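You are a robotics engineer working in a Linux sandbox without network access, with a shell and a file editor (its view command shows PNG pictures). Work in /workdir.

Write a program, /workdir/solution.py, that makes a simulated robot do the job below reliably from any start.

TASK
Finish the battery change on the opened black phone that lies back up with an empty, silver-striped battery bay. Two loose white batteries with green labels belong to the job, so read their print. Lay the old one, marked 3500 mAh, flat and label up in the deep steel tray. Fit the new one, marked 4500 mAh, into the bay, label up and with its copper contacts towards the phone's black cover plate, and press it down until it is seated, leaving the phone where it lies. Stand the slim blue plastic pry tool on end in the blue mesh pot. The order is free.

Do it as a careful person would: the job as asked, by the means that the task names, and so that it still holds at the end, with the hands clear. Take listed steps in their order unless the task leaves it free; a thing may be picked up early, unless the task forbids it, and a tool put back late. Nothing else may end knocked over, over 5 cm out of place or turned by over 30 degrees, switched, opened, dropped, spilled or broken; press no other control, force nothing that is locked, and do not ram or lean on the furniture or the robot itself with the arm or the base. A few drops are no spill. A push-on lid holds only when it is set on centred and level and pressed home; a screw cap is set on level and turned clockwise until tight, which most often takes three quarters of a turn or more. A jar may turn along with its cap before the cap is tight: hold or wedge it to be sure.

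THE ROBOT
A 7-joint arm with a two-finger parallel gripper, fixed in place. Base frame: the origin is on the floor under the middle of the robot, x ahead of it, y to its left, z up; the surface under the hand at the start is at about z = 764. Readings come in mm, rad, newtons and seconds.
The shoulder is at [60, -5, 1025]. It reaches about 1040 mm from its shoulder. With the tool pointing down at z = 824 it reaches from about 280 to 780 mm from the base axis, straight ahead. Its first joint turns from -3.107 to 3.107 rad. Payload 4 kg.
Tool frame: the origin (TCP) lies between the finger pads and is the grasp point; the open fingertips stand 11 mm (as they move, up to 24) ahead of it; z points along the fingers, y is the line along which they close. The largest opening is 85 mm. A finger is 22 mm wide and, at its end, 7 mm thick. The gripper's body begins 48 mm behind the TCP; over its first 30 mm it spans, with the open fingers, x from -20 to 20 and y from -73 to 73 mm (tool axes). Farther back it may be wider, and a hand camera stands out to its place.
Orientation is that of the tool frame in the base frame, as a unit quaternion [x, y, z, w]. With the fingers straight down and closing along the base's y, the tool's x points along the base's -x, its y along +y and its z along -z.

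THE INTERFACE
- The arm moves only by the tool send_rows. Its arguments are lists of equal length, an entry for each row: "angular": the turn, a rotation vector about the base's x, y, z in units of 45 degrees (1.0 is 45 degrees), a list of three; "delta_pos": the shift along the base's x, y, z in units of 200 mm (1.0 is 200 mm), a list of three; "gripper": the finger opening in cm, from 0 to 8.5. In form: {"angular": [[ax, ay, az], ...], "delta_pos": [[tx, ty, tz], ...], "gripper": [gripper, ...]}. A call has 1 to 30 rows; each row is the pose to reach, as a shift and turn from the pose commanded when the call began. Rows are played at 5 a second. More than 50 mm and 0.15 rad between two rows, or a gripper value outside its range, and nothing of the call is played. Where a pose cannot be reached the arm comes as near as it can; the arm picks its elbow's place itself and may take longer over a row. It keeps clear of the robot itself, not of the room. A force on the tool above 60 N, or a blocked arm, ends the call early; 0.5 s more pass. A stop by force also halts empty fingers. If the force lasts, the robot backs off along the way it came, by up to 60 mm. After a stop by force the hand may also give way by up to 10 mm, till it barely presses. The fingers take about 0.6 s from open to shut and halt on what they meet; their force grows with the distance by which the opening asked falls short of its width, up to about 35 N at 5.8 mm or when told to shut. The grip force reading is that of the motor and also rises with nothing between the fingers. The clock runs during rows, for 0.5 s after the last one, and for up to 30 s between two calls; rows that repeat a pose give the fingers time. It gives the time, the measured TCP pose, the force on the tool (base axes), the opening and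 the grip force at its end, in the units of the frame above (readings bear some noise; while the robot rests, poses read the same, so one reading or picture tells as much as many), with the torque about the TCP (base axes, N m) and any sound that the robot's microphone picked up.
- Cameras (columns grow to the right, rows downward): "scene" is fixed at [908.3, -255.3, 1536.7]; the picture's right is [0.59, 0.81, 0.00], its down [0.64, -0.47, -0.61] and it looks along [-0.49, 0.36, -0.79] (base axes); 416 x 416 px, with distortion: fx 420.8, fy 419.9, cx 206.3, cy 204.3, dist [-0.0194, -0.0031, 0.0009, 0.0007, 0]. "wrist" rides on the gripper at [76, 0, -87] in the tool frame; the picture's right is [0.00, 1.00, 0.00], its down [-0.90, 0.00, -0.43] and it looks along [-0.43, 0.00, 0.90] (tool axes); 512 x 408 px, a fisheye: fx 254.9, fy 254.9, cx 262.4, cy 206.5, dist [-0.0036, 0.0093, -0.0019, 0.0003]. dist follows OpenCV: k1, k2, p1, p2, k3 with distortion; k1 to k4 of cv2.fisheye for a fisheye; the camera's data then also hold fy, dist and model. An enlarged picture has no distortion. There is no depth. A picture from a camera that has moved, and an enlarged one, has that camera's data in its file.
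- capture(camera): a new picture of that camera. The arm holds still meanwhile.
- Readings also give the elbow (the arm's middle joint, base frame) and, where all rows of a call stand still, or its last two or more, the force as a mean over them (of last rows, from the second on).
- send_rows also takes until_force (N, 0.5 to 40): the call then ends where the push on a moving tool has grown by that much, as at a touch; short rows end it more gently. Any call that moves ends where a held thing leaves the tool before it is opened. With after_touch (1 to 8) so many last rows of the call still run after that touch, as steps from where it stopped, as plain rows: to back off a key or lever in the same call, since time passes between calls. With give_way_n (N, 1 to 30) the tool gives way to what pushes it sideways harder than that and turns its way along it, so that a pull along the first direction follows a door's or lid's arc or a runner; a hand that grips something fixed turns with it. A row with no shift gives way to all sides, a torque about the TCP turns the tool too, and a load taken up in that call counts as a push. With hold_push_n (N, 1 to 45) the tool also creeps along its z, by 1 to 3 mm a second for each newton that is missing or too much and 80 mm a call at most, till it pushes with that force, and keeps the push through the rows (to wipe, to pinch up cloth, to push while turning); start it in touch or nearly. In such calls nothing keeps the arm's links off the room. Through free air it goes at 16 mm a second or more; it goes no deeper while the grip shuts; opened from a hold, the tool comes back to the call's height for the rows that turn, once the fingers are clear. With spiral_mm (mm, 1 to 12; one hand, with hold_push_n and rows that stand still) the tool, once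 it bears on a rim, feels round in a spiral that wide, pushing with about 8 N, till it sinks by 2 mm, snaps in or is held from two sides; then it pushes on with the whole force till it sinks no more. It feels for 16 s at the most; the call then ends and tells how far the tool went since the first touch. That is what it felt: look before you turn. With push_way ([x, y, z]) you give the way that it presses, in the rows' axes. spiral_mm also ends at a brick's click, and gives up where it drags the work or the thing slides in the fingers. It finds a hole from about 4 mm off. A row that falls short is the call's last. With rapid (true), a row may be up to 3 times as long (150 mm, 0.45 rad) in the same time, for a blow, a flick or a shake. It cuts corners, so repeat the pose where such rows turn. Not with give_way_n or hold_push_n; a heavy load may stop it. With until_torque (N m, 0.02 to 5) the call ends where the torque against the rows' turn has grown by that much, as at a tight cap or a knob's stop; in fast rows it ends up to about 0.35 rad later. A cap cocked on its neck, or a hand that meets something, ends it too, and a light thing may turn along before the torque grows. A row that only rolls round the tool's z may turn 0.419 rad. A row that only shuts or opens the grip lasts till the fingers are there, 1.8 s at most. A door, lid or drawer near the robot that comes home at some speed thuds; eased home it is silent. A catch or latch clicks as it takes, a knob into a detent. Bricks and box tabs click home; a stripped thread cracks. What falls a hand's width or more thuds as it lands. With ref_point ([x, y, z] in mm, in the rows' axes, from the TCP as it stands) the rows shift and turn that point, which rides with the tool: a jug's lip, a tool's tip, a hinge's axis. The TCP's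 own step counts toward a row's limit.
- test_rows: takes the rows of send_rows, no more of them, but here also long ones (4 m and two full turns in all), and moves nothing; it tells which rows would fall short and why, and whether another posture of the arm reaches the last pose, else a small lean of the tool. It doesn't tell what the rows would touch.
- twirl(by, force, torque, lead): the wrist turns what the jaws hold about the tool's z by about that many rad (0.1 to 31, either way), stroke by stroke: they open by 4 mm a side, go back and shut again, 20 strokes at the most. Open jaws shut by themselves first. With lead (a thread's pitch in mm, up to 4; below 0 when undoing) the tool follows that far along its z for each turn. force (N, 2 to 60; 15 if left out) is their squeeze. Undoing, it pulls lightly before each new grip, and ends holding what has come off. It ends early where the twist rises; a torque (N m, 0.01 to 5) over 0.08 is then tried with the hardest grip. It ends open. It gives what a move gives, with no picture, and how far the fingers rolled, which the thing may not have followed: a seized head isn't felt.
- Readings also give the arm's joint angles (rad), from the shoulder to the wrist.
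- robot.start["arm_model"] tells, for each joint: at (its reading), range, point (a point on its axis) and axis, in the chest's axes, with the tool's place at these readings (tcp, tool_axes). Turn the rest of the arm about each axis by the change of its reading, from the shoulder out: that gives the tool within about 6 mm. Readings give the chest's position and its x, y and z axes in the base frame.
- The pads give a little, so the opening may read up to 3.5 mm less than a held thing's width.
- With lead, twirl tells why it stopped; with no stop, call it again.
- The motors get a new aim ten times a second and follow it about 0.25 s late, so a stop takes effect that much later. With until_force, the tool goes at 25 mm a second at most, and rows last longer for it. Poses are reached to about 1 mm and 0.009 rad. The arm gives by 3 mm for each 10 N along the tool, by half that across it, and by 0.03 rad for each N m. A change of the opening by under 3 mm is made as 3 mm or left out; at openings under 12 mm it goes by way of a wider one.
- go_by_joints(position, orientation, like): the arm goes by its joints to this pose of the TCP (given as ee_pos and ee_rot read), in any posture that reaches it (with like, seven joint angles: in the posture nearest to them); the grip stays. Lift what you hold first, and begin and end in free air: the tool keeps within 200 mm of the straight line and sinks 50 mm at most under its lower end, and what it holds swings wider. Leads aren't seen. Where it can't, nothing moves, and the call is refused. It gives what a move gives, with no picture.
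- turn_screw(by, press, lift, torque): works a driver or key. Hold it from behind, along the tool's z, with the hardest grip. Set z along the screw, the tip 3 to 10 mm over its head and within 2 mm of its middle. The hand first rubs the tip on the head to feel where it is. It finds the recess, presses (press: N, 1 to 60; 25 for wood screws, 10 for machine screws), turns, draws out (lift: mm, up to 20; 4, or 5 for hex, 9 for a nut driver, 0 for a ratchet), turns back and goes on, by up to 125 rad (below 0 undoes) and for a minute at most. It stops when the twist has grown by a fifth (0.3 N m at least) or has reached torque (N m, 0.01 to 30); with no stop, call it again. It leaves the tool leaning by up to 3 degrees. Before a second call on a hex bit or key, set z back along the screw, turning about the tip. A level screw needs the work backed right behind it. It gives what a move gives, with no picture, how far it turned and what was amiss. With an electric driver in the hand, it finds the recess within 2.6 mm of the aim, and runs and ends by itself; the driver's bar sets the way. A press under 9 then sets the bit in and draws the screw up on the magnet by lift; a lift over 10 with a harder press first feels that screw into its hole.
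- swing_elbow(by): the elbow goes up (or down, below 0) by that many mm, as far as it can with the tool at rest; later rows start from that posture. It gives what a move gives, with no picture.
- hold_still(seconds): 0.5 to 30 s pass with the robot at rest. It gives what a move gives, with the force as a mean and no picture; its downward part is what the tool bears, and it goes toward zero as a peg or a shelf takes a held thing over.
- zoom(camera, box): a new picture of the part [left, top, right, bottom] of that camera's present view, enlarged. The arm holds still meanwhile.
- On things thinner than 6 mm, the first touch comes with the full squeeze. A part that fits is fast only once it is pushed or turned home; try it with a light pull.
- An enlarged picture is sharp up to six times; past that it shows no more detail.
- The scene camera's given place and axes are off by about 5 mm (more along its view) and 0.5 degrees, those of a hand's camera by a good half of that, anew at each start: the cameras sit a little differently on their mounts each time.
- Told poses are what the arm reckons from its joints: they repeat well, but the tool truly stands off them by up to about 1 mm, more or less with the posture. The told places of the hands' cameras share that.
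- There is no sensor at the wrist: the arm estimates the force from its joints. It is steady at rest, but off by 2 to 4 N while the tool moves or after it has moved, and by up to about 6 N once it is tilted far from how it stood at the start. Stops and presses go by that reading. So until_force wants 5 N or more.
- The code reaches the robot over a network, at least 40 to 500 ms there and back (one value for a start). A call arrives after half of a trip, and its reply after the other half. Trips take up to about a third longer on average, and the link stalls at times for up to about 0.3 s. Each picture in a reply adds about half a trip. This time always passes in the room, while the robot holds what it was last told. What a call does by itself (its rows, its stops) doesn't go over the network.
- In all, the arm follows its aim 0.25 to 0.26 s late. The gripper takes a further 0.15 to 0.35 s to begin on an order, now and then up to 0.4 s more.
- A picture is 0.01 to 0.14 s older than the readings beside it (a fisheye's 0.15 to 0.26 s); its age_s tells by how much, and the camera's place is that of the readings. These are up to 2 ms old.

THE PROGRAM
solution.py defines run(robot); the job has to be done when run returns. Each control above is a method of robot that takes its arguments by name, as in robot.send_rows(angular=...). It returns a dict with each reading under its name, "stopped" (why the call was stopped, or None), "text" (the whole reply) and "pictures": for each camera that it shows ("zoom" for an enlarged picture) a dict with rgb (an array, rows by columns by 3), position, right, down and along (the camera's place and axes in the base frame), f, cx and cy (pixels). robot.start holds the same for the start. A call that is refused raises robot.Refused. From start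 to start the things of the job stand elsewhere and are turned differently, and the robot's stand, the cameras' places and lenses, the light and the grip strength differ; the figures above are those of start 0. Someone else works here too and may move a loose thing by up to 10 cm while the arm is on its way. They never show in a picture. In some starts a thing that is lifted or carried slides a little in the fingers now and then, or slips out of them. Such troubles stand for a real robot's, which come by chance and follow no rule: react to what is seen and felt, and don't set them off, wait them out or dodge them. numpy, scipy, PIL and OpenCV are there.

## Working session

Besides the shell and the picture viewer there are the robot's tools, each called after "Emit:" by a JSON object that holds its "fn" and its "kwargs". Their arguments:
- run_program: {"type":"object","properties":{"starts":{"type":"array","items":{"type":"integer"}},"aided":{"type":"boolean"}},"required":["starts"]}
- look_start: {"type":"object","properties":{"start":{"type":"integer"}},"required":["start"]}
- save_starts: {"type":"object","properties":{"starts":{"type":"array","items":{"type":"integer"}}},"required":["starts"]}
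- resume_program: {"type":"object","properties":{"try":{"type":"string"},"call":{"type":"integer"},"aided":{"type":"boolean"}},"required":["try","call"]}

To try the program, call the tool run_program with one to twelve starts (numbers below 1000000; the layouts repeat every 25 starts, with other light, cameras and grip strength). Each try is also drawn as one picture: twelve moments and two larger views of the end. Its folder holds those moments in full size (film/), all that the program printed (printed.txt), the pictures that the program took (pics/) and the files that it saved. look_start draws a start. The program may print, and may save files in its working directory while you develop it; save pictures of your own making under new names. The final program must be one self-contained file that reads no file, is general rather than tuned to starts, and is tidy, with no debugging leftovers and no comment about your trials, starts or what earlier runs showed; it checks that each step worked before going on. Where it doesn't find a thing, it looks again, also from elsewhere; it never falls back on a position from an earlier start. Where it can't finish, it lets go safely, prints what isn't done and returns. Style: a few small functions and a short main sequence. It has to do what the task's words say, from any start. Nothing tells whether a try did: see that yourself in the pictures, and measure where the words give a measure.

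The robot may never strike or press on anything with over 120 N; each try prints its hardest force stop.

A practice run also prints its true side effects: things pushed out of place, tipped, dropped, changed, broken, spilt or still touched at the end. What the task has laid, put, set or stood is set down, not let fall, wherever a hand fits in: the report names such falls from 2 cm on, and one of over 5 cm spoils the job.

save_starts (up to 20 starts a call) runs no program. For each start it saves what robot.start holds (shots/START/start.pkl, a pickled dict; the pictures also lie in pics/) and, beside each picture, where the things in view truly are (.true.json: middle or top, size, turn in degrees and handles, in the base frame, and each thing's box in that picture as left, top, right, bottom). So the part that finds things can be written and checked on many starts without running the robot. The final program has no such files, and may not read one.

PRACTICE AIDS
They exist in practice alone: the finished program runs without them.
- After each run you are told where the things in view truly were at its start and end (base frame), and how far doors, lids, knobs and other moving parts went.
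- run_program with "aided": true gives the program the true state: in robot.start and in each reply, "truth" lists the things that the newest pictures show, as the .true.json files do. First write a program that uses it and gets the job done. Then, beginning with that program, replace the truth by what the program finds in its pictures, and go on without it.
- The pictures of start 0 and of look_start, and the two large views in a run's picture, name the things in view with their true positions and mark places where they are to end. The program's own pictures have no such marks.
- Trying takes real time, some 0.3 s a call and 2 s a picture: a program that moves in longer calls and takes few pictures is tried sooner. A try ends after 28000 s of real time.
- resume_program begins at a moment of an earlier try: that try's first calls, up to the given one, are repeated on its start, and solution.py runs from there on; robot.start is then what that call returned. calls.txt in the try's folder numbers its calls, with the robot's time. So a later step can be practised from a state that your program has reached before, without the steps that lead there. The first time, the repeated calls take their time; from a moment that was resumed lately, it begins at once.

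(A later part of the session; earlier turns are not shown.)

Emit:
{"fn": "run_program", "kwargs": {"starts": [200,201,202,203,204,205]}}

```text
start 200: the program ran to its end; ended at 206 s after 132 calls; force stops 0; side effects: none; picture: runs/034_start200/film.png
truly, at the start (base frame, mm): old 3500 mAh battery middle [580.0, 226.0, 766.0], turned -45.0 degrees; inside of the steel wash tray top [440.0, 171.0, 767.0], turned 88.0 degrees; smartphone middle [579.0, 78.0, 770.0], turned 123.0 degrees; pry tool middle [628.0, -81.0, 770.0], turned 148.0 degrees; blue tool pot top [693.0, -113.0, 767.0], turned -45.0 degrees; perforated silicone pad middle [386.0, 427.0, 863.0], turned -46.0 degrees; spare parts box middle [628.0, 435.0, 1021.0], turned -44.0 degrees; spare parts box middle [629.0, 438.0, 996.0], turned -45.0 degrees; spare parts box middle [636.0, 431.0, 970.0], turned -44.0 degrees; heat button middle [362.0, 322.0, 819.0], slid to -0.0 (shut 0.0, open 2.0); spare parts box middle [698.0, 362.0, 1024.0], turned -44.0 degrees; vacuum button middle [364.0, 321.0, 792.0], slid to -0.0 (shut 0.0, open 2.0); jar lid middle [591.0, 399.0, 847.0], turned -45.0 degrees; spare parts box middle [702.0, 365.0, 997.0], turned -44.0 degrees; screen separator middle [432.0, 468.0, 814.0], turned -45.0 degrees; earbud case lid middle [464.0, 344.0, 779.0], turned to -0.0 degrees (shut 0.0, open 100.0)
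truly, at the end (base frame, mm): old 3500 mAh battery middle [441.0, 172.0, 770.0], turned 88.0 degrees; inside of the steel wash tray top [440.0, 171.0, 767.0], turned 88.0 degrees; smartphone middle [579.0, 79.0, 770.0], turned 123.0 degrees; pry tool middle [708.0, -101.0, 811.0], turned -60.0 degrees; blue tool pot top [693.0, -113.0, 767.0], turned -45.0 degrees; mesh tool pot middle [693.0, -113.0, 808.0], turned -45.0 degrees; small work mat top [622.0, 37.0, 767.0], turned -45.0 degrees; board shield middle [538.0, 52.0, 773.0], turned 123.0 degrees; new 4500 mAh battery middle [594.0, 89.0, 772.0], turned 123.0 degrees; bent tweezers middle [834.0, -34.0, 765.0], turned -36.0 degrees; display frame middle [845.0, -141.0, 767.0], turned -32.0 degrees; bent tweezer leg middle [841.0, -35.0, 765.0], turned to -0.0 degrees (shut 0.0, open 5.0); thick usb plug middle [835.0, -205.0, 774.0], turned 25.0 degrees; shallow bench drawer middle [548.0, 142.0, 707.0], slid to 0.0 (shut 0.0, open 270.0); crumpled tissue middle [881.0, 18.0, 773.0], its own corners [[843.0, 13.0, 764.0], [887.0, -15.0, 765.0], [921.0, 22.0, 772.0], [878.0, 52.0, 768.0]], 86% lying open; steel wash tray middle [440.0, 171.0, 779.0], turned 88.0 degrees
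truly, parts that move: heat button slides from 0 (shut) to 2 (open) mm: -0 at the start, -0 to -0 on the way, -0 at the end; vacuum button slides from 0 (shut) to 2 (open) mm: -0 at the start, -0 to -0 on the way, -0 at the end; earbud case lid turns from 0 (shut) to 100 (open) degrees: -0 at the start, -0 to -0 on the way, -0 at the end; shallow bench drawer slides from 0 (shut) to 270 (open) mm: 0 at the start, 0 to 0 on the way, 0 at the end; white phone power key slides from 0 (shut) to 0 (open) mm: -0 at the start, -0 to -0 on the way, -0 at the end; white phone charging port slides from 0 (shut) to 0 (open) mm: 0 at the start, 0 to 0 on the way, 0 at the end; bent tweezer leg turns from 0 (shut) to 5 (open) degrees: -0 at the start, -0 to -0 on the way, -0 at the end
all done

start 201: the program ran to its end; ended at 265 s after 157 calls; force stops 0; side effects: none; picture: runs/034_start201/film.png
truly, at the start (base frame, mm): old 3500 mAh battery middle [580.0, 297.0, 766.0], turned -45.0 degrees; inside of the steel wash tray top [435.0, 234.0, 767.0], turned 142.0 degrees; smartphone middle [626.0, 164.0, 770.0], turned 120.0 degrees; pry tool middle [652.0, 25.0, 770.0], turned -46.0 degrees; blue tool pot top [693.0, -42.0, 767.0], turned -45.0 degrees; mesh tool pot middle [693.0, -42.0, 808.0], turned -45.0 degrees; small work mat top [622.0, 108.0, 767.0], turned -45.0 degrees; board shield middle [584.0, 140.0, 773.0], turned 120.0 degrees
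truly, at the end (base frame, mm): old 3500 mAh battery middle [437.0, 230.0, 770.0], turned -37.0 degrees; inside of the steel wash tray top [435.0, 234.0, 767.0], turned 142.0 degrees; smartphone middle [627.0, 165.0, 770.0], turned 120.0 degrees; pry tool middle [707.0, -27.0, 811.0], turned 135.0 degrees; blue tool pot top [693.0, -42.0, 767.0], turned -45.0 degrees; mesh tool pot middle [693.0, -42.0, 808.0], turned -45.0 degrees; small work mat top [624.0, 108.0, 767.0], turned -45.0 degrees; board shield middle [585.0, 140.0, 773.0], turned 120.0 degrees; new 4500 mAh battery middle [643.0, 174.0, 772.0], turned 120.0 degrees; display frame middle [845.0, -70.0, 767.0], turned -32.0 degrees; bent tweezers middle [834.0, 37.0, 765.0], turned -36.0 degrees; thick usb plug middle [835.0, -134.0, 774.0], turned 25.0 degrees; bent tweezer leg middle [841.0, 36.0, 765.0], turned to -0.0 degrees (shut 0.0, open 5.0); shallow bench drawer middle [548.0, 213.0, 707.0], slid to 0.0 (shut 0.0, open 270.0); crumpled tissue middle [881.0, 89.0, 773.0], its own corners [[843.0, 84.0, 764.0], [887.0, 56.0, 765.0], [921.0, 93.0, 772.0], [878.0, 123.0, 768.0]], 86% lying open; steel wash tray middle [435.0, 234.0, 779.0], turned 142.0 degrees
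truly, parts that move: heat button slides from 0 (shut) to 2 (open) mm: -0 at the start, -0 to -0 on the way, -0 at the end; shallow bench drawer slides from 0 (shut) to 270 (open) mm: 0 at the start, 0 to 0 on the way, 0 at the end; earbud case lid turns from 0 (shut) to 100 (open) degrees: -0 at the start, -0 to -0 on the way, -0 at the end; white phone power key slides from 0 (shut) to 0 (open) mm: -0 at the start, -0 to -0 on the way, -0 at the end; white phone charging port slides from 0 (shut) to 0 (open) mm: 0 at the start, 0 to 0 on the way, 0 at the end; bent tweezer leg turns from 0 (shut) to 5 (open) degrees: -0 at the start, -0 to -0 on the way, -0 at the end; vacuum button slides from 0 (shut) to 2 (open) mm: -0 at the start, -0 to -0 on the way, -0 at the end; sixty degree key slides from 0 (shut) to 2 (open) mm: -0 at the start, -0 to -0 on the way, -0 at the end
all done

start 202: the program ran to its end; ended at 214 s after 135 calls; force stops 0; side effects: none; picture: runs/034_start202/film.png
truly, at the start (base frame, mm): old 3500 mAh battery middle [580.0, 297.0, 766.0], turned -45.0 degrees; inside of the steel wash tray top [424.0, 242.0, 767.0], turned -128.0 degrees; smartphone middle [587.0, 178.0, 770.0], turned -39.0 degrees; pry tool middle [645.0, 61.0, 770.0], turned -103.0 degrees; blue tool pot top [693.0, -42.0, 767.0], turned -45.0 degrees; mesh tool pot middle [693.0, -42.0, 808.0], turned -45.0 degrees
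truly, at the end (base frame, mm): old 3500 mAh battery middle [424.0, 242.0, 770.0], turned 52.0 degrees; inside of the steel wash tray top [424.0, 242.0, 767.0], turned -128.0 degrees; smartphone middle [587.0, 178.0, 770.0], turned -39.0 degrees; pry tool middle [681.0, -23.0, 804.0], turned -45.0 degrees; blue tool pot top [693.0, -43.0, 767.0], turned -46.0 degrees; mesh tool pot middle [693.0, -43.0, 808.0], turned -46.0 degrees; small work mat top [622.0, 108.0, 767.0], turned -45.0 degrees; new 4500 mAh battery middle [576.0, 164.0, 772.0], turned -39.0 degrees; board shield middle [618.0, 216.0, 773.0], turned -39.0 degrees; display frame middle [845.0, -70.0, 767.0], turned -32.0 degrees; bent tweezers middle [834.0, 37.0, 765.0], turned -36.0 degrees; thick usb plug middle [835.0, -134.0, 774.0], turned 25.0 degrees; bent tweezer leg middle [841.0, 36.0, 765.0], turned to -0.0 degrees (shut 0.0, open 5.0); shallow bench drawer middle [548.0, 213.0, 707.0], slid to 0.0 (shut 0.0, open 270.0); crumpled tissue middle [881.0, 89.0, 773.0], its own corners [[843.0, 84.0, 764.0], [887.0, 56.0, 765.0], [921.0, 93.0, 772.0], [878.0, 123.0, 768.0]], 86% lying open; steel wash tray middle [424.0, 242.0, 779.0], turned -128.0 degrees
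truly, parts that move: shallow bench drawer slides from 0 (shut) to 270 (open) mm: 0 at the start, 0 to 0 on the way, 0 at the end; vacuum button slides from 0 (shut) to 2 (open) mm: -0 at the start, -0 to -0 on the way, -0 at the end; earbud case lid turns from 0 (shut) to 100 (open) degrees: -0 at the start, -0 to -0 on the way, -0 at the end; white phone charging port slides from 0 (shut) to 0 (open) mm: 0 at the start, 0 to 0 on the way, 0 at the end; white phone power key slides from 0 (shut) to 0 (open) mm: -0 at the start, -0 to -0 on the way, -0 at the end; bent tweezer leg turns from 0 (shut) to 5 (open) degrees: -0 at the start, -0 to -0 on the way, -0 at the end; heat button slides from 0 (shut) to 2 (open) mm: -0 at the start, -0 to -0 on the way, -0 at the end; earbud case charging port slides from 0 (shut) to 0 (open) mm: 0 at the start, 0 to 0 on the way, 0 at the end
trouble: stopped in row 8: the held thing left the tool
trouble: stopped in row 4: the held thing left the tool
all done

start 203: the program ran to its end; ended at 216 s after 127 calls; force stops 0; side effects: none; picture: runs/034_start203/film.png
truly, at the start (base frame, mm): old 3500 mAh battery middle [615.0, 262.0, 766.0], turned -45.0 degrees; inside of the steel wash tray top [460.0, 159.0, 767.0], turned -46.0 degrees; smartphone middle [629.0, 120.0, 770.0], turned -45.0 degrees; pry tool middle [637.0, 0.0, 770.0], turned -38.0 degrees; perforated silicone pad middle [421.0, 462.0, 863.0], turned -45.0 degrees; vacuum button middle [399.0, 356.0, 792.0], slid to -0.0 (shut 0.0, open 2.0); phone back cover middle [295.0, 339.0, 767.0], turned -45.0 degrees; usb plug middle [468.0, 358.0, 767.0], turned -57.0 degrees; earbud case lid middle [499.0, 379.0, 779.0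], turned to -0.0 degrees (shut 0.0, open 100.0); earbud case middle [499.0, 379.0, 767.0], turned -45.0 degrees; screen separator middle [467.0, 503.0, 814.0], turned -45.0 degrees; long usb lead middle [253.0, 558.0, 836.0]; steel wash tray middle [460.0, 159.0, 779.0], turned -46.0 degrees; separator cord middle [501.0, 553.0, 836.0]; jar lid middle [626.0, 434.0, 847.0], turned -45.0 degrees; spare parts box middle [663.0, 470.0, 1021.0], turned -44.0 degrees
truly, at the end (base frame, mm): old 3500 mAh battery middle [459.0, 159.0, 770.0], turned -45.0 degrees; inside of the steel wash tray top [460.0, 159.0, 767.0], turned -46.0 degrees; smartphone middle [629.0, 120.0, 770.0], turned -45.0 degrees; pry tool middle [742.0, -63.0, 811.0], turned 135.0 degrees; blue tool pot top [728.0, -78.0, 767.0], turned -45.0 degrees; mesh tool pot middle [728.0, -78.0, 808.0], turned -45.0 degrees; small work mat top [658.0, 73.0, 767.0], turned -45.0 degrees; new 4500 mAh battery middle [617.0, 108.0, 772.0], turned -45.0 degrees; board shield middle [664.0, 155.0, 773.0], turned -45.0 degrees; bent tweezers middle [870.0, 1.0, 765.0], turned -36.0 degrees; display frame middle [881.0, -105.0, 767.0], turned -32.0 degrees; bent tweezer leg middle [876.0, 1.0, 765.0], turned to -0.0 degrees (shut 0.0, open 5.0); thick usb plug middle [871.0, -170.0, 774.0], turned 25.0 degrees; steel wash tray middle [460.0, 159.0, 779.0], turned -46.0 degrees; shallow bench drawer middle [584.0, 178.0, 707.0], slid to 0.0 (shut 0.0, open 270.0); crumpled tissue middle [916.0, 53.0, 773.0], its own corners [[879.0, 49.0, 764.0], [923.0, 21.0, 765.0], [957.0, 57.0, 772.0], [913.0, 88.0, 768.0]], 86% lying open
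truly, parts that move: vacuum button slides from 0 (shut) to 2 (open) mm: -0 at the start, -0 to -0 on the way, -0 at the end; earbud case lid turns from 0 (shut) to 100 (open) degrees: -0 at the start, -0 to -0 on the way, -0 at the end; heat button slides from 0 (shut) to 2 (open) mm: -0 at the start, -0 to -0 on the way, -0 at the end; white phone charging port slides from 0 (shut) to 0 (open) mm: 0 at the start, 0 to 0 on the way, 0 at the end; shallow bench drawer slides from 0 (shut) to 270 (open) mm: 0 at the start, 0 to 0 on the way, 0 at the end; white phone power key slides from 0 (shut) to 0 (open) mm: -0 at the start, -0 to -0 on the way, -0 at the end; bent tweezer leg turns from 0 (shut) to 5 (open) degrees: -0 at the start, -0 to -0 on the way, -0 at the end; green edged phone charging port slides from 0 (shut) to 0 (open) mm: 0 at the start, 0 to 0 on the way, 0 at the end
all done

start 204: the program ran to its end; ended at 239 s after 158 calls; force stops 0; side effects: none; picture: runs/034_start204/film.png
truly, at the start (base frame, mm): old 3500 mAh battery middle [650.0, 297.0, 766.0], turned -45.0 degrees; inside of the steel wash tray top [495.0, 269.0, 767.0], turned 45.0 degrees; smartphone middle [648.0, 174.0, 770.0], turned 136.0 degrees; pry tool middle [692.0, 72.0, 770.0], turned -19.0 degrees; blue tool pot top [764.0, -42.0, 767.0], turned -45.0 degrees; mesh tool pot middle [764.0, -42.0, 808.0], turned -45.0 degrees
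truly, at the end (base frame, mm): old 3500 mAh battery middle [493.0, 264.0, 770.0], turned 45.0 degrees; inside of the steel wash tray top [495.0, 269.0, 767.0], turned 45.0 degrees; smartphone middle [648.0, 174.0, 770.0], turned 136.0 degrees; pry tool middle [776.0, -26.0, 811.0], turned 132.0 degrees; blue tool pot top [764.0, -42.0, 767.0], turned -45.0 degrees; mesh tool pot middle [764.0, -42.0, 808.0], turned -45.0 degrees; small work mat top [693.0, 108.0, 767.0], turned -45.0 degrees; board shield middle [614.0, 139.0, 773.0], turned 136.0 degrees; new 4500 mAh battery middle [660.0, 187.0, 772.0], turned 136.0 degrees; display frame middle [916.0, -70.0, 767.0], turned -32.0 degrees; bent tweezers middle [905.0, 37.0, 765.0], turned -36.0 degrees; thick usb plug middle [906.0, -134.0, 774.0], turned 25.0 degrees; bent tweezer leg middle [911.0, 36.0, 765.0], turned to -0.0 degrees (shut 0.0, open 5.0); shallow bench drawer middle [619.0, 213.0, 707.0], slid to 0.0 (shut 0.0, open 270.0); crumpled tissue middle [952.0, 89.0, 773.0], its own corners [[914.0, 84.0, 764.0], [958.0, 56.0, 765.0], [992.0, 93.0, 772.0], [949.0, 123.0, 768.0]], 86% lying open; rubber sheet middle [982.0, -113.0, 762.0], turned -45.0 degrees
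truly, parts that move: heat button slides from 0 (shut) to 2 (open) mm: -0 at the start, -0 to -0 on the way, -0 at the end; vacuum button slides from 0 (shut) to 2 (open) mm: -0 at the start, -0 to -0 on the way, -0 at the end; sixty degree key slides from 0 (shut) to 2 (open) mm: -0 at the start, -0 to -0 on the way, -0 at the end; ninety degree key slides from 0 (shut) to 2 (open) mm: -0 at the start, -0 to -0 on the way, -0 at the end; shallow bench drawer slides from 0 (shut) to 270 (open) mm: 0 at the start, 0 to 0 on the way, 0 at the end; earbud case lid turns from 0 (shut) to 100 (open) degrees: -0 at the start, -0 to -0 on the way, -0 at the end; white phone power key slides from 0 (shut) to 0 (open) mm: -0 at the start, -0 to -0 on the way, -0 at the end; white phone charging port slides from 0 (shut) to 0 (open) mm: 0 at the start, 0 to 0 on the way, 0 at the end
all done

start 205: the program ran to its end; ended at 524 s after 305 calls; force stops 0; side effects: none; picture: runs/034_start205/film.png
truly, at the start (base frame, mm): old 3500 mAh battery middle [615.0, 262.0, 766.0], turned -45.0 degrees; inside of the steel wash tray top [468.0, 191.0, 767.0], turned 33.0 degrees; smartphone middle [629.0, 120.0, 770.0], turned -45.0 degrees; pry tool middle [713.0, 120.0, 770.0], turned -55.0 degrees; steel wash tray middle [468.0, 191.0, 779.0], turned 33.0 degrees; heat button middle [398.0, 358.0, 819.0], slid to -0.0 (shut 0.0, open 2.0); small work mat top [658.0, 73.0, 767.0], turned -45.0 degrees; board shield middle [664.0, 155.0, 773.0], turned -45.0 degrees; vacuum button middle [399.0, 356.0, 792.0], slid to -0.0 (shut 0.0, open 2.0); shallow bench drawer middle [584.0, 178.0, 707.0], slid to 0.0 (shut 0.0, open 270.0); usb plug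 middle [468.0, 358.0, 767.0], turned -57.0 degrees; earbud case lid middle [499.0, 379.0, 779.0], turned to -0.0 degrees (shut 0.0, open 100.0); phone back cover middle [295.0, 339.0, 767.0], turned -45.0 degrees; earbud case middle [499.0, 379.0, 767.0], turned -45.0 degrees; spare parts box middle [734.0, 398.0, 1024.0], turned -44.0 degrees; perforated silicone pad middle [421.0, 462.0, 863.0], turned -45.0 degrees
truly, at the end (base frame, mm): old 3500 mAh battery middle [468.0, 191.0, 770.0], turned 33.0 degrees; inside of the steel wash tray top [468.0, 191.0, 767.0], turned 33.0 degrees; smartphone middle [630.0, 121.0, 770.0], turned -45.0 degrees; pry tool middle [728.0, -74.0, 795.0], turned -179.0 degrees; blue tool pot top [728.0, -78.0, 767.0], turned -45.0 degrees; steel wash tray middle [468.0, 191.0, 779.0], turned 33.0 degrees; heat button middle [398.0, 358.0, 819.0], slid to -0.0 (shut 0.0, open 2.0); vacuum button middle [399.0, 356.0, 792.0], slid to -0.0 (shut 0.0, open 2.0); phone back cover middle [295.0, 339.0, 767.0], turned -45.0 degrees; usb plug middle [468.0, 358.0, 767.0], turned -57.0 degrees; new 4500 mAh battery middle [618.0, 108.0, 772.0], turned -46.0 degrees; earbud case lid middle [499.0, 379.0, 779.0], turned to -0.0 degrees (shut 0.0, open 100.0); earbud case middle [499.0, 379.0, 767.0], turned -45.0 degrees; shallow bench drawer middle [584.0, 178.0, 707.0], slid to 0.0 (shut 0.0, open 270.0); perforated silicone pad middle [421.0, 462.0, 863.0], turned -45.0 degrees; sim tray middle [650.0, 172.0, 771.0], turned 45.0 degrees
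truly, parts that move: heat button slides from 0 (shut) to 2 (open) mm: -0 at the start, -0 to -0 on the way, -0 at the end; vacuum button slides from 0 (shut) to 2 (open) mm: -0 at the start, -0 to -0 on the way, -0 at the end; shallow bench drawer slides from 0 (shut) to 270 (open) mm: 0 at the start, 0 to 0 on the way, 0 at the end; earbud case lid turns from 0 (shut) to 100 (open) degrees: -0 at the start, -0 to -0 on the way, -0 at the end; white phone charging port slides from 0 (shut) to 0 (open) mm: 0 at the start, 0 to 0 on the way, 0 at the end; white phone power key slides from 0 (shut) to 0 (open) mm: -0 at the start, -0 to -0 on the way, -0 at the end; bent tweezer leg turns from 0 (shut) to 5 (open) degrees: -0 at the start, -0 to -0 on the way, -0 at the end; green edged phone charging port slides from 0 (shut) to 0 (open) mm: 0 at the start, 0 to 0 on the way, 0 at the end
trouble: stopped in row 5: the held thing left the tool
trouble: stopped in row 5: the held thing left the tool
trouble: stopped in row 5: the held thing left the tool
trouble: stopped in row 5: the held thing left the tool
trouble: stopped in row 2: the held thing left the tool
trouble: stopped in row 5: the held thing left the tool
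trouble: stopped in row 4: the held thing left the tool
all done
```

View /workdir/runs/034_start205/film.png

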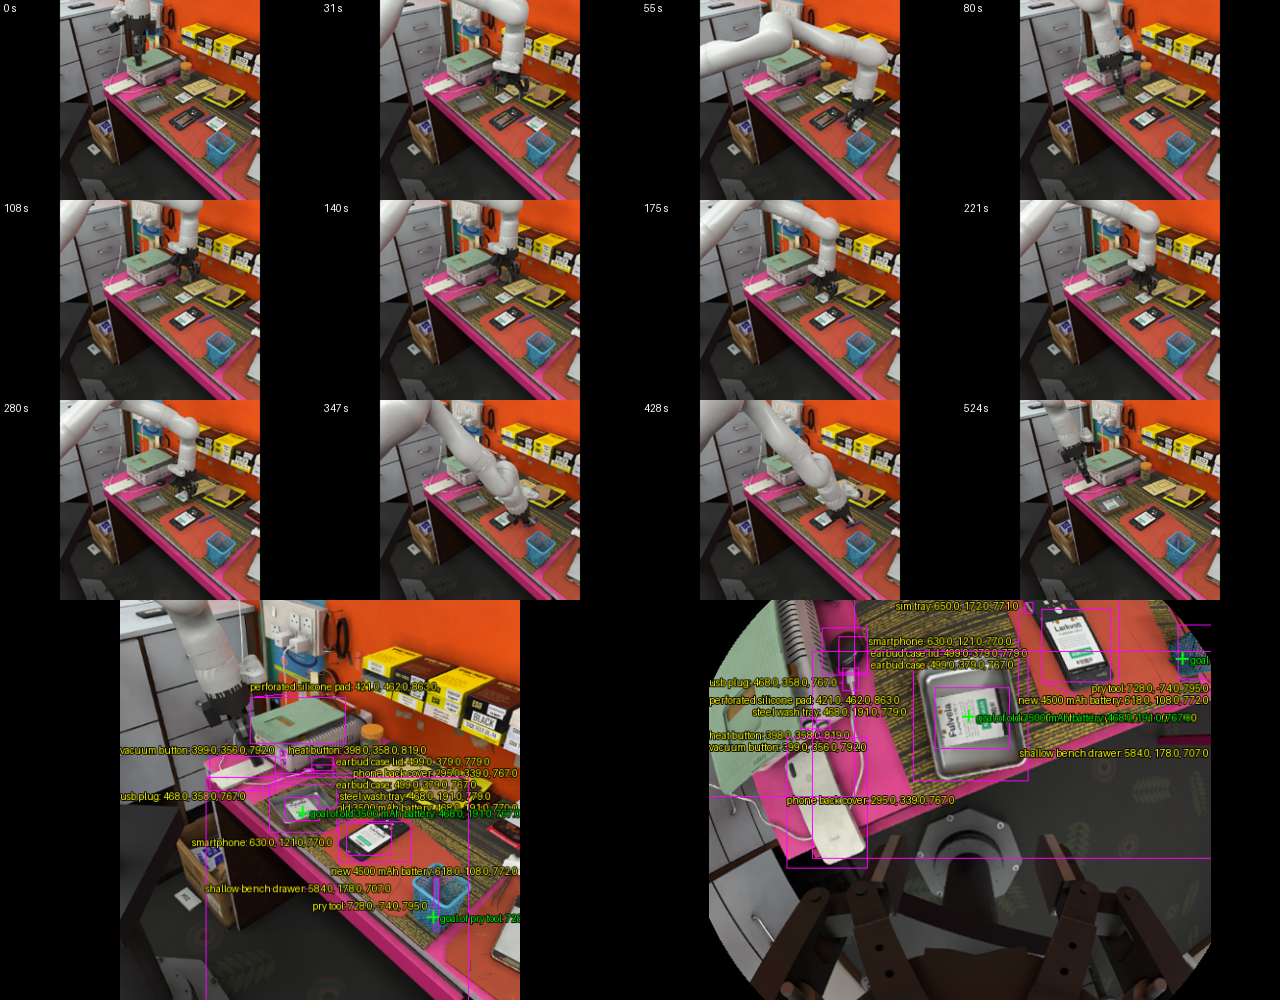

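```bash
cd /workdir; ls runs/034_start205 runs/034_start205/pics | head -100; grep -n -i "left the tool" -B3 -A3 runs/034_start205/calls.txt | cut -c1-220 | head -120
```

```text
runs/034_start205:
calls.txt
film
film.png
pics
printed.txt
solution.py

runs/034_start205/pics:
000_scene.json
000_scene.png
000_wrist.json
000_wrist.png
005_zoom.json
005_zoom.png
006_zoom.json
006_zoom.png
007_zoom.json
007_zoom.png
010_zoom.json
010_zoom.png
012_zoom.json
012_zoom.png
015_zoom.json
015_zoom.png
017_zoom.json
017_zoom.png
020_zoom.json
020_zoom.png
022_zoom.json
022_zoom.png
024_zoom.json
024_zoom.png
029_zoom.json
029_zoom.png
035_zoom.json
035_zoom.png
039_zoom.json
039_zoom.png
043_zoom.json
043_zoom.png
045_zoom.json
045_zoom.png
057_zoom.json
057_zoom.png
058_zoom.json
058_zoom.png
061_zoom.json
061_zoom.png
070_zoom.json
070_zoom.png
071_zoom.json
071_zoom.png
074_zoom.json
074_zoom.png
075_zoom.json
075_zoom.png
080_zoom.json
080_zoom.png
087_zoom.json
087_zoom.png
091_zoom.json
091_zoom.png
096_zoom.json
096_zoom.png
097_zoom.json
097_zoom.png
102_zoom.json
102_zoom.png
108_zoom.json
108_zoom.png
111_zoom.json
111_zoom.png
116_zoom.json
116_zoom.png
117_zoom.json
117_zoom.png
122_zoom.json
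122_zoom.png
130_zoom.json
130_zoom.png
134_zoom.json
134_zoom.png
139_zoom.json
139_zoom.png
140_zoom.json
140_zoom.png
144_zoom.json
144_zoom.png
150_zoom.json
150_zoom.png
153_zoom.json
153_zoom.png
158_zoom.json
158_zoom.png
159_zoom.json
159_zoom.png
164_zoom.json
164_zoom.png
169_zoom.json
```

```bash
cd /workdir && sed -n 55,310p runs/034_start205/calls.txt | cut -c1-150; cat pm.py
```

```text
55 97.1 s send_rows
56 97.2 s zoom
57 97.7 s zoom
58 100.7 s send_rows
59 100.9 s zoom
60 101.3 s zoom
61 102.6 s test_rows
62 108.1 s send_rows
63 110.0 s send_rows
64 110.1 s zoom
65 112.5 s send_rows
66 114.0 s send_rows
67 116.2 s send_rows
68 117.5 s send_rows
69 119.6 s send_rows
70 119.7 s zoom
71 121.9 s send_rows
72 123.7 s send_rows
73 124.0 s zoom
74 125.7 s send_rows
75 127.3 s send_rows
76 133.0 s send_rows
77 133.1 s zoom
78 133.5 s zoom
79 134.7 s test_rows
80 140.2 s send_rows
81 142.0 s send_rows
82 142.2 s zoom
83 144.6 s send_rows
84 147.0 s send_rows
85 148.2 s send_rows
86 150.5 s send_rows
87 150.6 s zoom
88 152.7 s send_rows
89 154.6 s send_rows
90 154.7 s zoom
91 156.4 s send_rows
92 158.1 s send_rows
93 163.7 s send_rows
94 163.9 s zoom
95 164.3 s zoom
96 165.5 s test_rows
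97 170.9 s send_rows
98 172.8 s send_rows
99 172.9 s zoom
100 175.4 s send_rows
101 176.9 s send_rows
102 178.3 s send_rows
103 180.8 s send_rows
104 182.0 s send_rows
105 184.1 s send_rows
106 184.2 s zoom
107 186.4 s send_rows
108 188.2 s send_rows
109 188.4 s zoom
110 190.0 s send_rows
111 191.6 s send_rows
112 197.3 s send_rows
113 197.4 s zoom
114 197.8 s zoom
115 199.0 s test_rows
116 204.5 s send_rows
117 206.3 s send_rows
118 206.5 s zoom
119 208.9 s send_rows
120 211.2 s send_rows
121 212.5 s send_rows
122 214.6 s send_rows
123 214.7 s zoom
124 216.8 s send_rows
125 218.7 s send_rows
126 218.8 s zoom
127 220.7 s send_rows
128 222.4 s send_rows
129 228.1 s send_rows
130 228.2 s zoom
131 228.6 s zoom
132 229.8 s test_rows
133 235.2 s send_rows
134 237.1 s send_rows
135 237.3 s zoom
136 239.7 s send_rows
137 242.0 s send_rows
138 243.3 s send_rows
139 245.7 s send_rows
140 245.9 s zoom
141 248.0 s send_rows
142 249.8 s send_rows
143 250.0 s zoom
144 251.1 s send_rows
145 252.9 s send_rows
146 258.4 s send_rows
147 258.5 s zoom
148 258.9 s zoom
149 260.1 s test_rows
150 265.6 s send_rows
151 267.4 s send_rows
152 267.6 s zoom
153 270.1 s send_rows
154 272.3 s send_rows
155 273.6 s send_rows
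156 275.9 s send_rows
157 276.0 s zoom
158 278.1 s send_rows
159 280.0 s send_rows
160 280.1 s zoom
161 281.8 s send_rows
162 283.4 s send_rows
163 288.3 s send_rows
164 288.5 s zoom
165 291.1 s send_rows
166 291.2 s zoom
167 291.6 s zoom
168 292.9 s test_rows
169 295.4 s test_rows
170 295.6 s test_rows
171 300.8 s send_rows
172 302.5 s send_rows
173 302.7 s zoom
174 304.8 s send_rows
175 306.2 s send_rows
176 307.7 s send_rows
177 310.2 s send_rows
178 311.5 s send_rows
179 313.6 s send_rows
180 313.8 s zoom
181 315.9 s send_rows
182 317.8 s send_rows
183 317.9 s zoom
184 319.7 s send_rows
185 319.9 s zoom
186 321.5 s send_rows
187 323.0 s send_rows
188 325.3 s send_rows
189 326.9 s send_rows
190 328.6 s send_rows
191 330.4 s send_rows
192 335.7 s send_rows
193 335.9 s zoom
194 336.8 s test_rows
195 339.0 s send_rows
196 340.6 s send_rows
197 340.8 s zoom
198 343.0 s send_rows
199 345.4 s send_rows
200 346.6 s send_rows
201 348.9 s send_rows
202 349.1 s zoom
203 351.2 s send_rows
204 353.0 s send_rows
205 353.2 s zoom
206 353.7 s test_rows
207 355.9 s send_rows
208 362.6 s send_rows
209 364.0 s send_rows
210 366.1 s send_rows
211 367.4 s send_rows
212 368.9 s send_rows
213 374.1 s send_rows
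214 374.3 s zoom
215 376.7 s send_rows
216 376.9 s zoom
217 378.2 s test_rows
218 382.6 s test_rows
219 382.7 s test_rows
220 385.9 s send_rows
221 387.6 s send_rows
222 387.7 s zoom
223 389.9 s send_rows
224 392.5 s send_rows
225 393.8 s send_rows
226 396.0 s send_rows
227 396.2 s zoom
228 398.3 s send_rows
229 400.2 s send_rows
230 400.3 s zoom
231 403.3 s send_rows
232 403.5 s zoom
233 405.0 s send_rows
234 406.5 s send_rows
235 407.9 s send_rows
236 410.5 s send_rows
237 412.4 s send_rows
238 414.0 s send_rows
239 415.9 s send_rows
240 418.0 s send_rows
241 418.2 s zoom
242 419.7 s test_rows
243 421.6 s send_rows
244 423.2 s send_rows
245 423.4 s zoom
246 425.5 s send_rows
247 426.9 s send_rows
248 428.4 s send_rows
249 430.8 s send_rows
250 432.0 s send_rows
251 434.3 s send_rows
252 434.4 s zoom
253 436.6 s send_rows
254 438.4 s send_rows
255 438.6 s zoom
256 439.1 s test_rows
257 441.1 s send_rows
258 447.4 s send_rows
259 449.5 s send_rows
260 452.0 s send_rows
261 452.1 s zoom
262 454.1 s send_rows
263 454.2 s zoom
264 455.8 s send_rows
265 458.9 s send_rows
266 461.1 s send_rows
267 463.0 s send_rows
268 464.6 s send_rows
269 466.1 s send_rows
270 471.4 s send_rows
271 471.5 s zoom
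272 472.0 s zoom
273 474.9 s send_rows
274 475.1 s zoom
275 475.4 s zoom
276 476.7 s test_rows
277 481.9 s send_rows
278 483.8 s send_rows
279 483.9 s zoom
280 486.3 s send_rows
281 487.8 s send_rows
282 489.2 s send_rows
283 491.5 s send_rows
284 492.8 s send_rows
285 494.6 s send_rows
286 494.8 s zoom
287 497.0 s send_rows
288 498.8 s send_rows
289 499.0 s zoom
290 500.8 s send_rows
291 504.2 s send_rows
292 504.4 s zoom
293 506.3 s send_rows
294 506.4 s zoom
295 508.0 s send_rows
296 509.4 s send_rows
297 510.9 s send_rows
298 512.5 s send_rows
299 514.8 s send_rows
300 516.4 s send_rows
301 518.0 s send_rows
302 519.9 s send_rows
303 523.4 s send_rows
304 523.5 s zoom
305 523.8 s zoom
import sys,glob
from tools import *
# usage: pm.py 015_start1:82,87 015_start4:84   (robot times; nearest zoom)   or  015_start1:100-140
def zooms(d):
    ts=[float(l.split()[1]) for l in open(f'runs/{d}/calls.txt') if l.split()[-1]=='zoom']
    fs=sorted(glob.glob(f'runs/{d}/pics/*_zoom.png'),key=lambda f:int(f.split('/')[-1].split('_')[0]))
    return list(zip(ts[len(ts)-len(fs):],fs))
def pic_at(d,t): return loadpic(min(zooms(d),key=lambda z:abs(z[0]-t))[1][:-4])
if __name__=='__main__':
    sel=[]
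    for a in sys.argv[1:]:
        d,ns=a.split(':'); z=zooms(d)
        for n in ns.split(','):
            if '-' in n: lo,hi=map(float,n.split('-')); sel+=[(d,*q) for q in z if lo<=q[0]<=hi]
            else: sel.append((d,*min(z,key=lambda q:abs(q[0]-float(n)))))
    size=400 if len(sel)<=8 else 260
    ims=[cv2.putText(cv2.resize(rd(f),(size,size),interpolation=cv2.INTER_AREA),f"{d.split('start')[1]}:{t:.1f}",(4,16),0,0.55,(255,255,0),2) for d,t,f in sel]
    save('view/a.png',grid(ims,min(4 if size==400 else 6,len(ims))))
```

```bash
cd /workdir && python pm.py 034_start205:110.1,119.7,124,133.5,154.7,188.4,218.8,250,280.1,494.8,499,504.4,452.1,454.2,471.5,472 && echo ok
```

```text
ok
```

View /workdir/view/a.png

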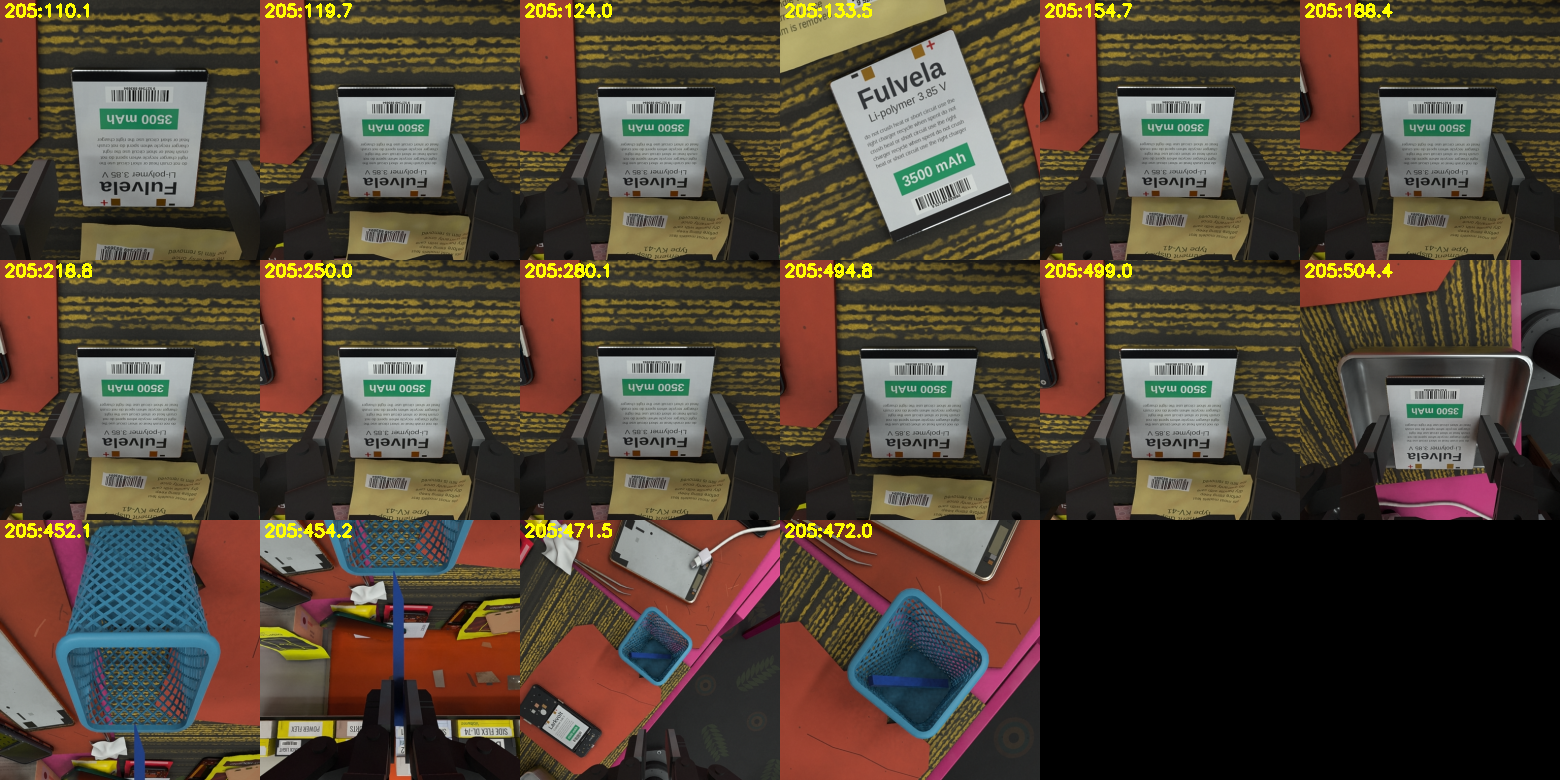

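```bash
cd /workdir; tail -32 runs/034_start202/calls.txt | tr '\n' ';'; echo; cat res_pry.py; echo ------; cat stress_pry.py; echo -----; cat dbg.py; cat build.sh; cat tools.py | head -60
```

```text
104 165.1 s send_rows;105 166.8 s send_rows;106 170.0 s send_rows;107 170.1 s zoom;108 170.3 s zoom;109 174.2 s send_rows;110 174.3 s zoom;111 176.4 s send_rows;112 176.5 s zoom;113 178.2 s test_rows;114 179.9 s send_rows;115 181.5 s send_rows;116 181.6 s zoom;117 183.6 s send_rows;118 186.2 s send_rows;119 187.4 s send_rows;120 189.6 s send_rows;121 189.6 s zoom;122 191.7 s send_rows;123 193.4 s send_rows;124 193.5 s zoom;125 193.7 s test_rows;126 195.5 s send_rows;127 200.7 s send_rows;128 202.8 s send_rows;129 205.1 s send_rows;130 205.2 s zoom;131 206.7 s send_rows;132 208.1 s send_rows;133 213.2 s send_rows;134 213.3 s zoom;135 213.7 s zoom;
JOBS = {k: v for k, v in JOBS.items() if 'pry' in k}
_run = run
def run(robot):
    robot.start["pictures"] = robot.capture(camera="wrist")["pictures"]
    _run(robot)
------
JOBS = {k: v for k, v in JOBS.items() if 'pry' in k}
_rng = np.random.default_rng(SEED); _n = [0]; _carry = carry; _leg = [0]
def carry(bench, hand):
    load = bench.load
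    if load.name == 'pry' and hand.pitch > 40:
        stops = way_to(bench, hand)
        _say('   way', [_f(s) for s in [bench.arm.hand] + stops])
        low = hand.p[2] < 940
        if _n[0] < CYCLES and _rng.random() < (0.5 if low else 1):
            _n[0] += 1
            k = _rng.integers(len(stops)) if not low else int(np.argmax([s.pitch > 40 for s in stops]))
            for s in stops[:k]: bench.arm.go(s, step=25)
            share = _rng.uniform(0.3, 0.95) if low else _rng.uniform(0.1, 0.6)
            a, b = between(bench.arm.hand, stops[k], [share, min(share + 0.2, 1)])
            bench.arm.go(a, step=25, rest=0); bench.arm.opening = 14; bench.arm.go(b, step=25)
            print('DROP', _f(load.pose_with(a)))
            bench.unload(); raise Trouble('test drop')
    _carry(bench, hand)
_attempt = attempt
def attempt(bench, step, tries): return _attempt(bench, step, tries * 2)
-----


# ---- debugging wrappers (not in the final program)
import time as _time
np.set_printoptions(suppress=True, precision=1, linewidth=200)
def _say(*a):
    with open('log.txt', 'a') as f: f.write(' '.join(map(str, a)) + '\n')
_print = print
def print(*a):
    _say('!!', *a); _print(f"{_A[0].state['t']:.0f}", *[str(x)[:70] for x in a])
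def _f(v):
    if isinstance(v, Pose): return f"{v.p} {v.yaw:.1f} {v.pitch:.1f} {v.roll:.1f}"
    if isinstance(v, Grip): return _f(v.hand) + f" open {v.opening:.0f}"
    if isinstance(v, (Bench, Arm, Load, Kind)) or callable(v) or isinstance(v, (list, dict)) or hasattr(v, '__next__'): return ""
    return str(v)
_A = []
def _log(owner, name, extra=None):
    fn = getattr(owner, name) if owner else globals()[name]
    def w(*a, **k):
        r = fn(*a, **k)
        arm = _A[0]
        _say(f"{arm.state['t']:.0f}", name, *[x for x in map(_f, a) if x], '->', _f(r), extra(arm, *a) if extra else '')
        return r
    setattr(owner, name, w) if owner else globals().__setitem__(name, w)
_init = Arm.__init__
def _i(self, robot): _init(self, robot); _A[:] = [self]
Arm.__init__ = _i
_st = lambda arm, *a: f"hand {_f(arm.hand)} w {arm.width} F {arm.push} {arm.sounds}"
_log(Bench, 'locate'); _log(Bench, 'confirm'); _log(Arm, 'touch', _st); _log(Arm, 'set_opening', _st)
_log(Load, 'measure', lambda arm, l: f"in hand {_f(l.pose.carried(l.hand, ORIGIN))} w {arm.width}")
_log(None, 'calibrate', lambda arm, b: arm.camera_error); _log(None, 'choose_grip'); _log(None, 'choose_side'); _log(None, 'free_place')
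_log(None, 'carry')
_log(None, 'new_is_in_bay', lambda arm, b: _f(b.poses['new'].carried(b.poses['phone'], ORIGIN)))
_log(None, 'press_home', _st)
_rise = Arm.rise
def _r(self, h, *a, **k):
    r = _rise(self, h, *a, **k)
    if h == -2.5: _say('   press', self.hand.p, self.push, self.sounds)
    return r
Arm.rise = _r
cat p1_base.py p2_vision.py p3_plan.py p4_task.py > final.py
if [ "$1" = final ]; then cp final.py solution.py; else cat final.py dbg.py > solution.py; fi
python -m pyflakes final.py 2>/dev/null; python -c "import ast;ast.parse(open('solution.py').read());exec(open('solution.py').read())"; wc -l final.py
import pickle, json, numpy as np, cv2
def load(s):
    return pickle.load(open(f'shots/{s}/start.pkl','rb'))
def truth(s):
    out={}
    for c in ('scene','wrist'):
        for t in json.load(open(f'shots/{s}/pics/000_{c}.true.json'))['things']:
            out.setdefault(t['name'],t)
    return out
def save(name,rgb): cv2.imwrite(name,cv2.cvtColor(np.ascontiguousarray(rgb),cv2.COLOR_RGB2BGR))
def grid(ims,n):
    ims=list(ims)
    h=max(i.shape[0] for i in ims); w=max(i.shape[1] for i in ims)
    ims=[cv2.copyMakeBorder(i,0,h-i.shape[0],0,w-i.shape[1],cv2.BORDER_CONSTANT) for i in ims]
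    while len(ims)%n: ims.append(np.zeros_like(ims[0]))
    return np.vstack([np.hstack(ims[i:i+n]) for i in range(0,len(ims),n)])
def rd(f): return cv2.cvtColor(cv2.imread(f),cv2.COLOR_BGR2RGB)
def project(pic,P):
    P=np.asarray(P,float); d=P-np.asarray(pic['position'])
    x,y,z=d@np.asarray(pic['right']),d@np.asarray(pic['down']),d@np.asarray(pic['along'])
    k=pic.get('dist')
    if pic.get('model')=='fisheye':
        r=np.hypot(x,y)+1e-9; th=np.arctan2(r,z); t2=th*th
        s=th*(1+t2*(k[0]+t2*(k[1]+t2*(k[2]+t2*k[3]))))/r
        u,v=x*s,y*s
    else:
        z=np.maximum(z,1e-6); u,v=x/z,y/z
        if k is not None:
            r2=u*u+v*v; g=1+r2*(k[0]+r2*(k[1]+r2*k[4]))
            u,v=u*g+2*k[2]*u*v+k[3]*(r2+2*u*u),v*g+k[2]*(r2+2*v*v)+2*k[3]*u*v
    return np.stack([u*pic['f']+pic['cx'],v*pic.get('fy',pic['f'])+pic['cy']],-1)
def ortho(pic,c,yaw,w,h,res):
    """image up = direction yaw(deg); w,h mm; res px/mm"""
    a=np.radians(yaw); up=np.array([np.cos(a),np.sin(a),0]); rt=np.array([np.sin(a),-np.cos(a),0])
    nx,ny=int(w*res),int(h*res)
    X,Y=np.meshgrid((np.arange(nx)-(nx-1)/2)/res,(np.arange(ny)-(ny-1)/2)/res)
    P=np.asarray(c,float)+X[...,None]*rt-Y[...,None]*up
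    uv=project(pic,P).astype(np.float32)
    return cv2.remap(pic['rgb'],uv[...,0],uv[...,1],cv2.INTER_CUBIC)
def loadpic(f):
    d=json.load(open(f+'.json')); d['rgb']=rd(f+'.png'); return d
def ruler(im,res,step=10):
    im=im.copy(); h,w=im.shape[:2]
    for k in range(-30,31):
        x=int(round((w-1)/2+k*step*res)); y=int(round((h-1)/2-k*step*res))
        if 0<=x<w: cv2.line(im,(x,0),(x,12),(255,255,0),1); cv2.putText(im,str(k*step),(x-8,24),0,0.35,(255,255,0),1)
        if 0<=y<h: cv2.line(im,(0,y),(12,y),(255,255,0),1); cv2.putText(im,str(k*step),(14,y+3),0,0.35,(255,255,0),1)
    return im
```

```bash
cd /workdir && python pm.py 034_start202:150-215 034_start205:385-440 && echo ok
```

```text
ok
```

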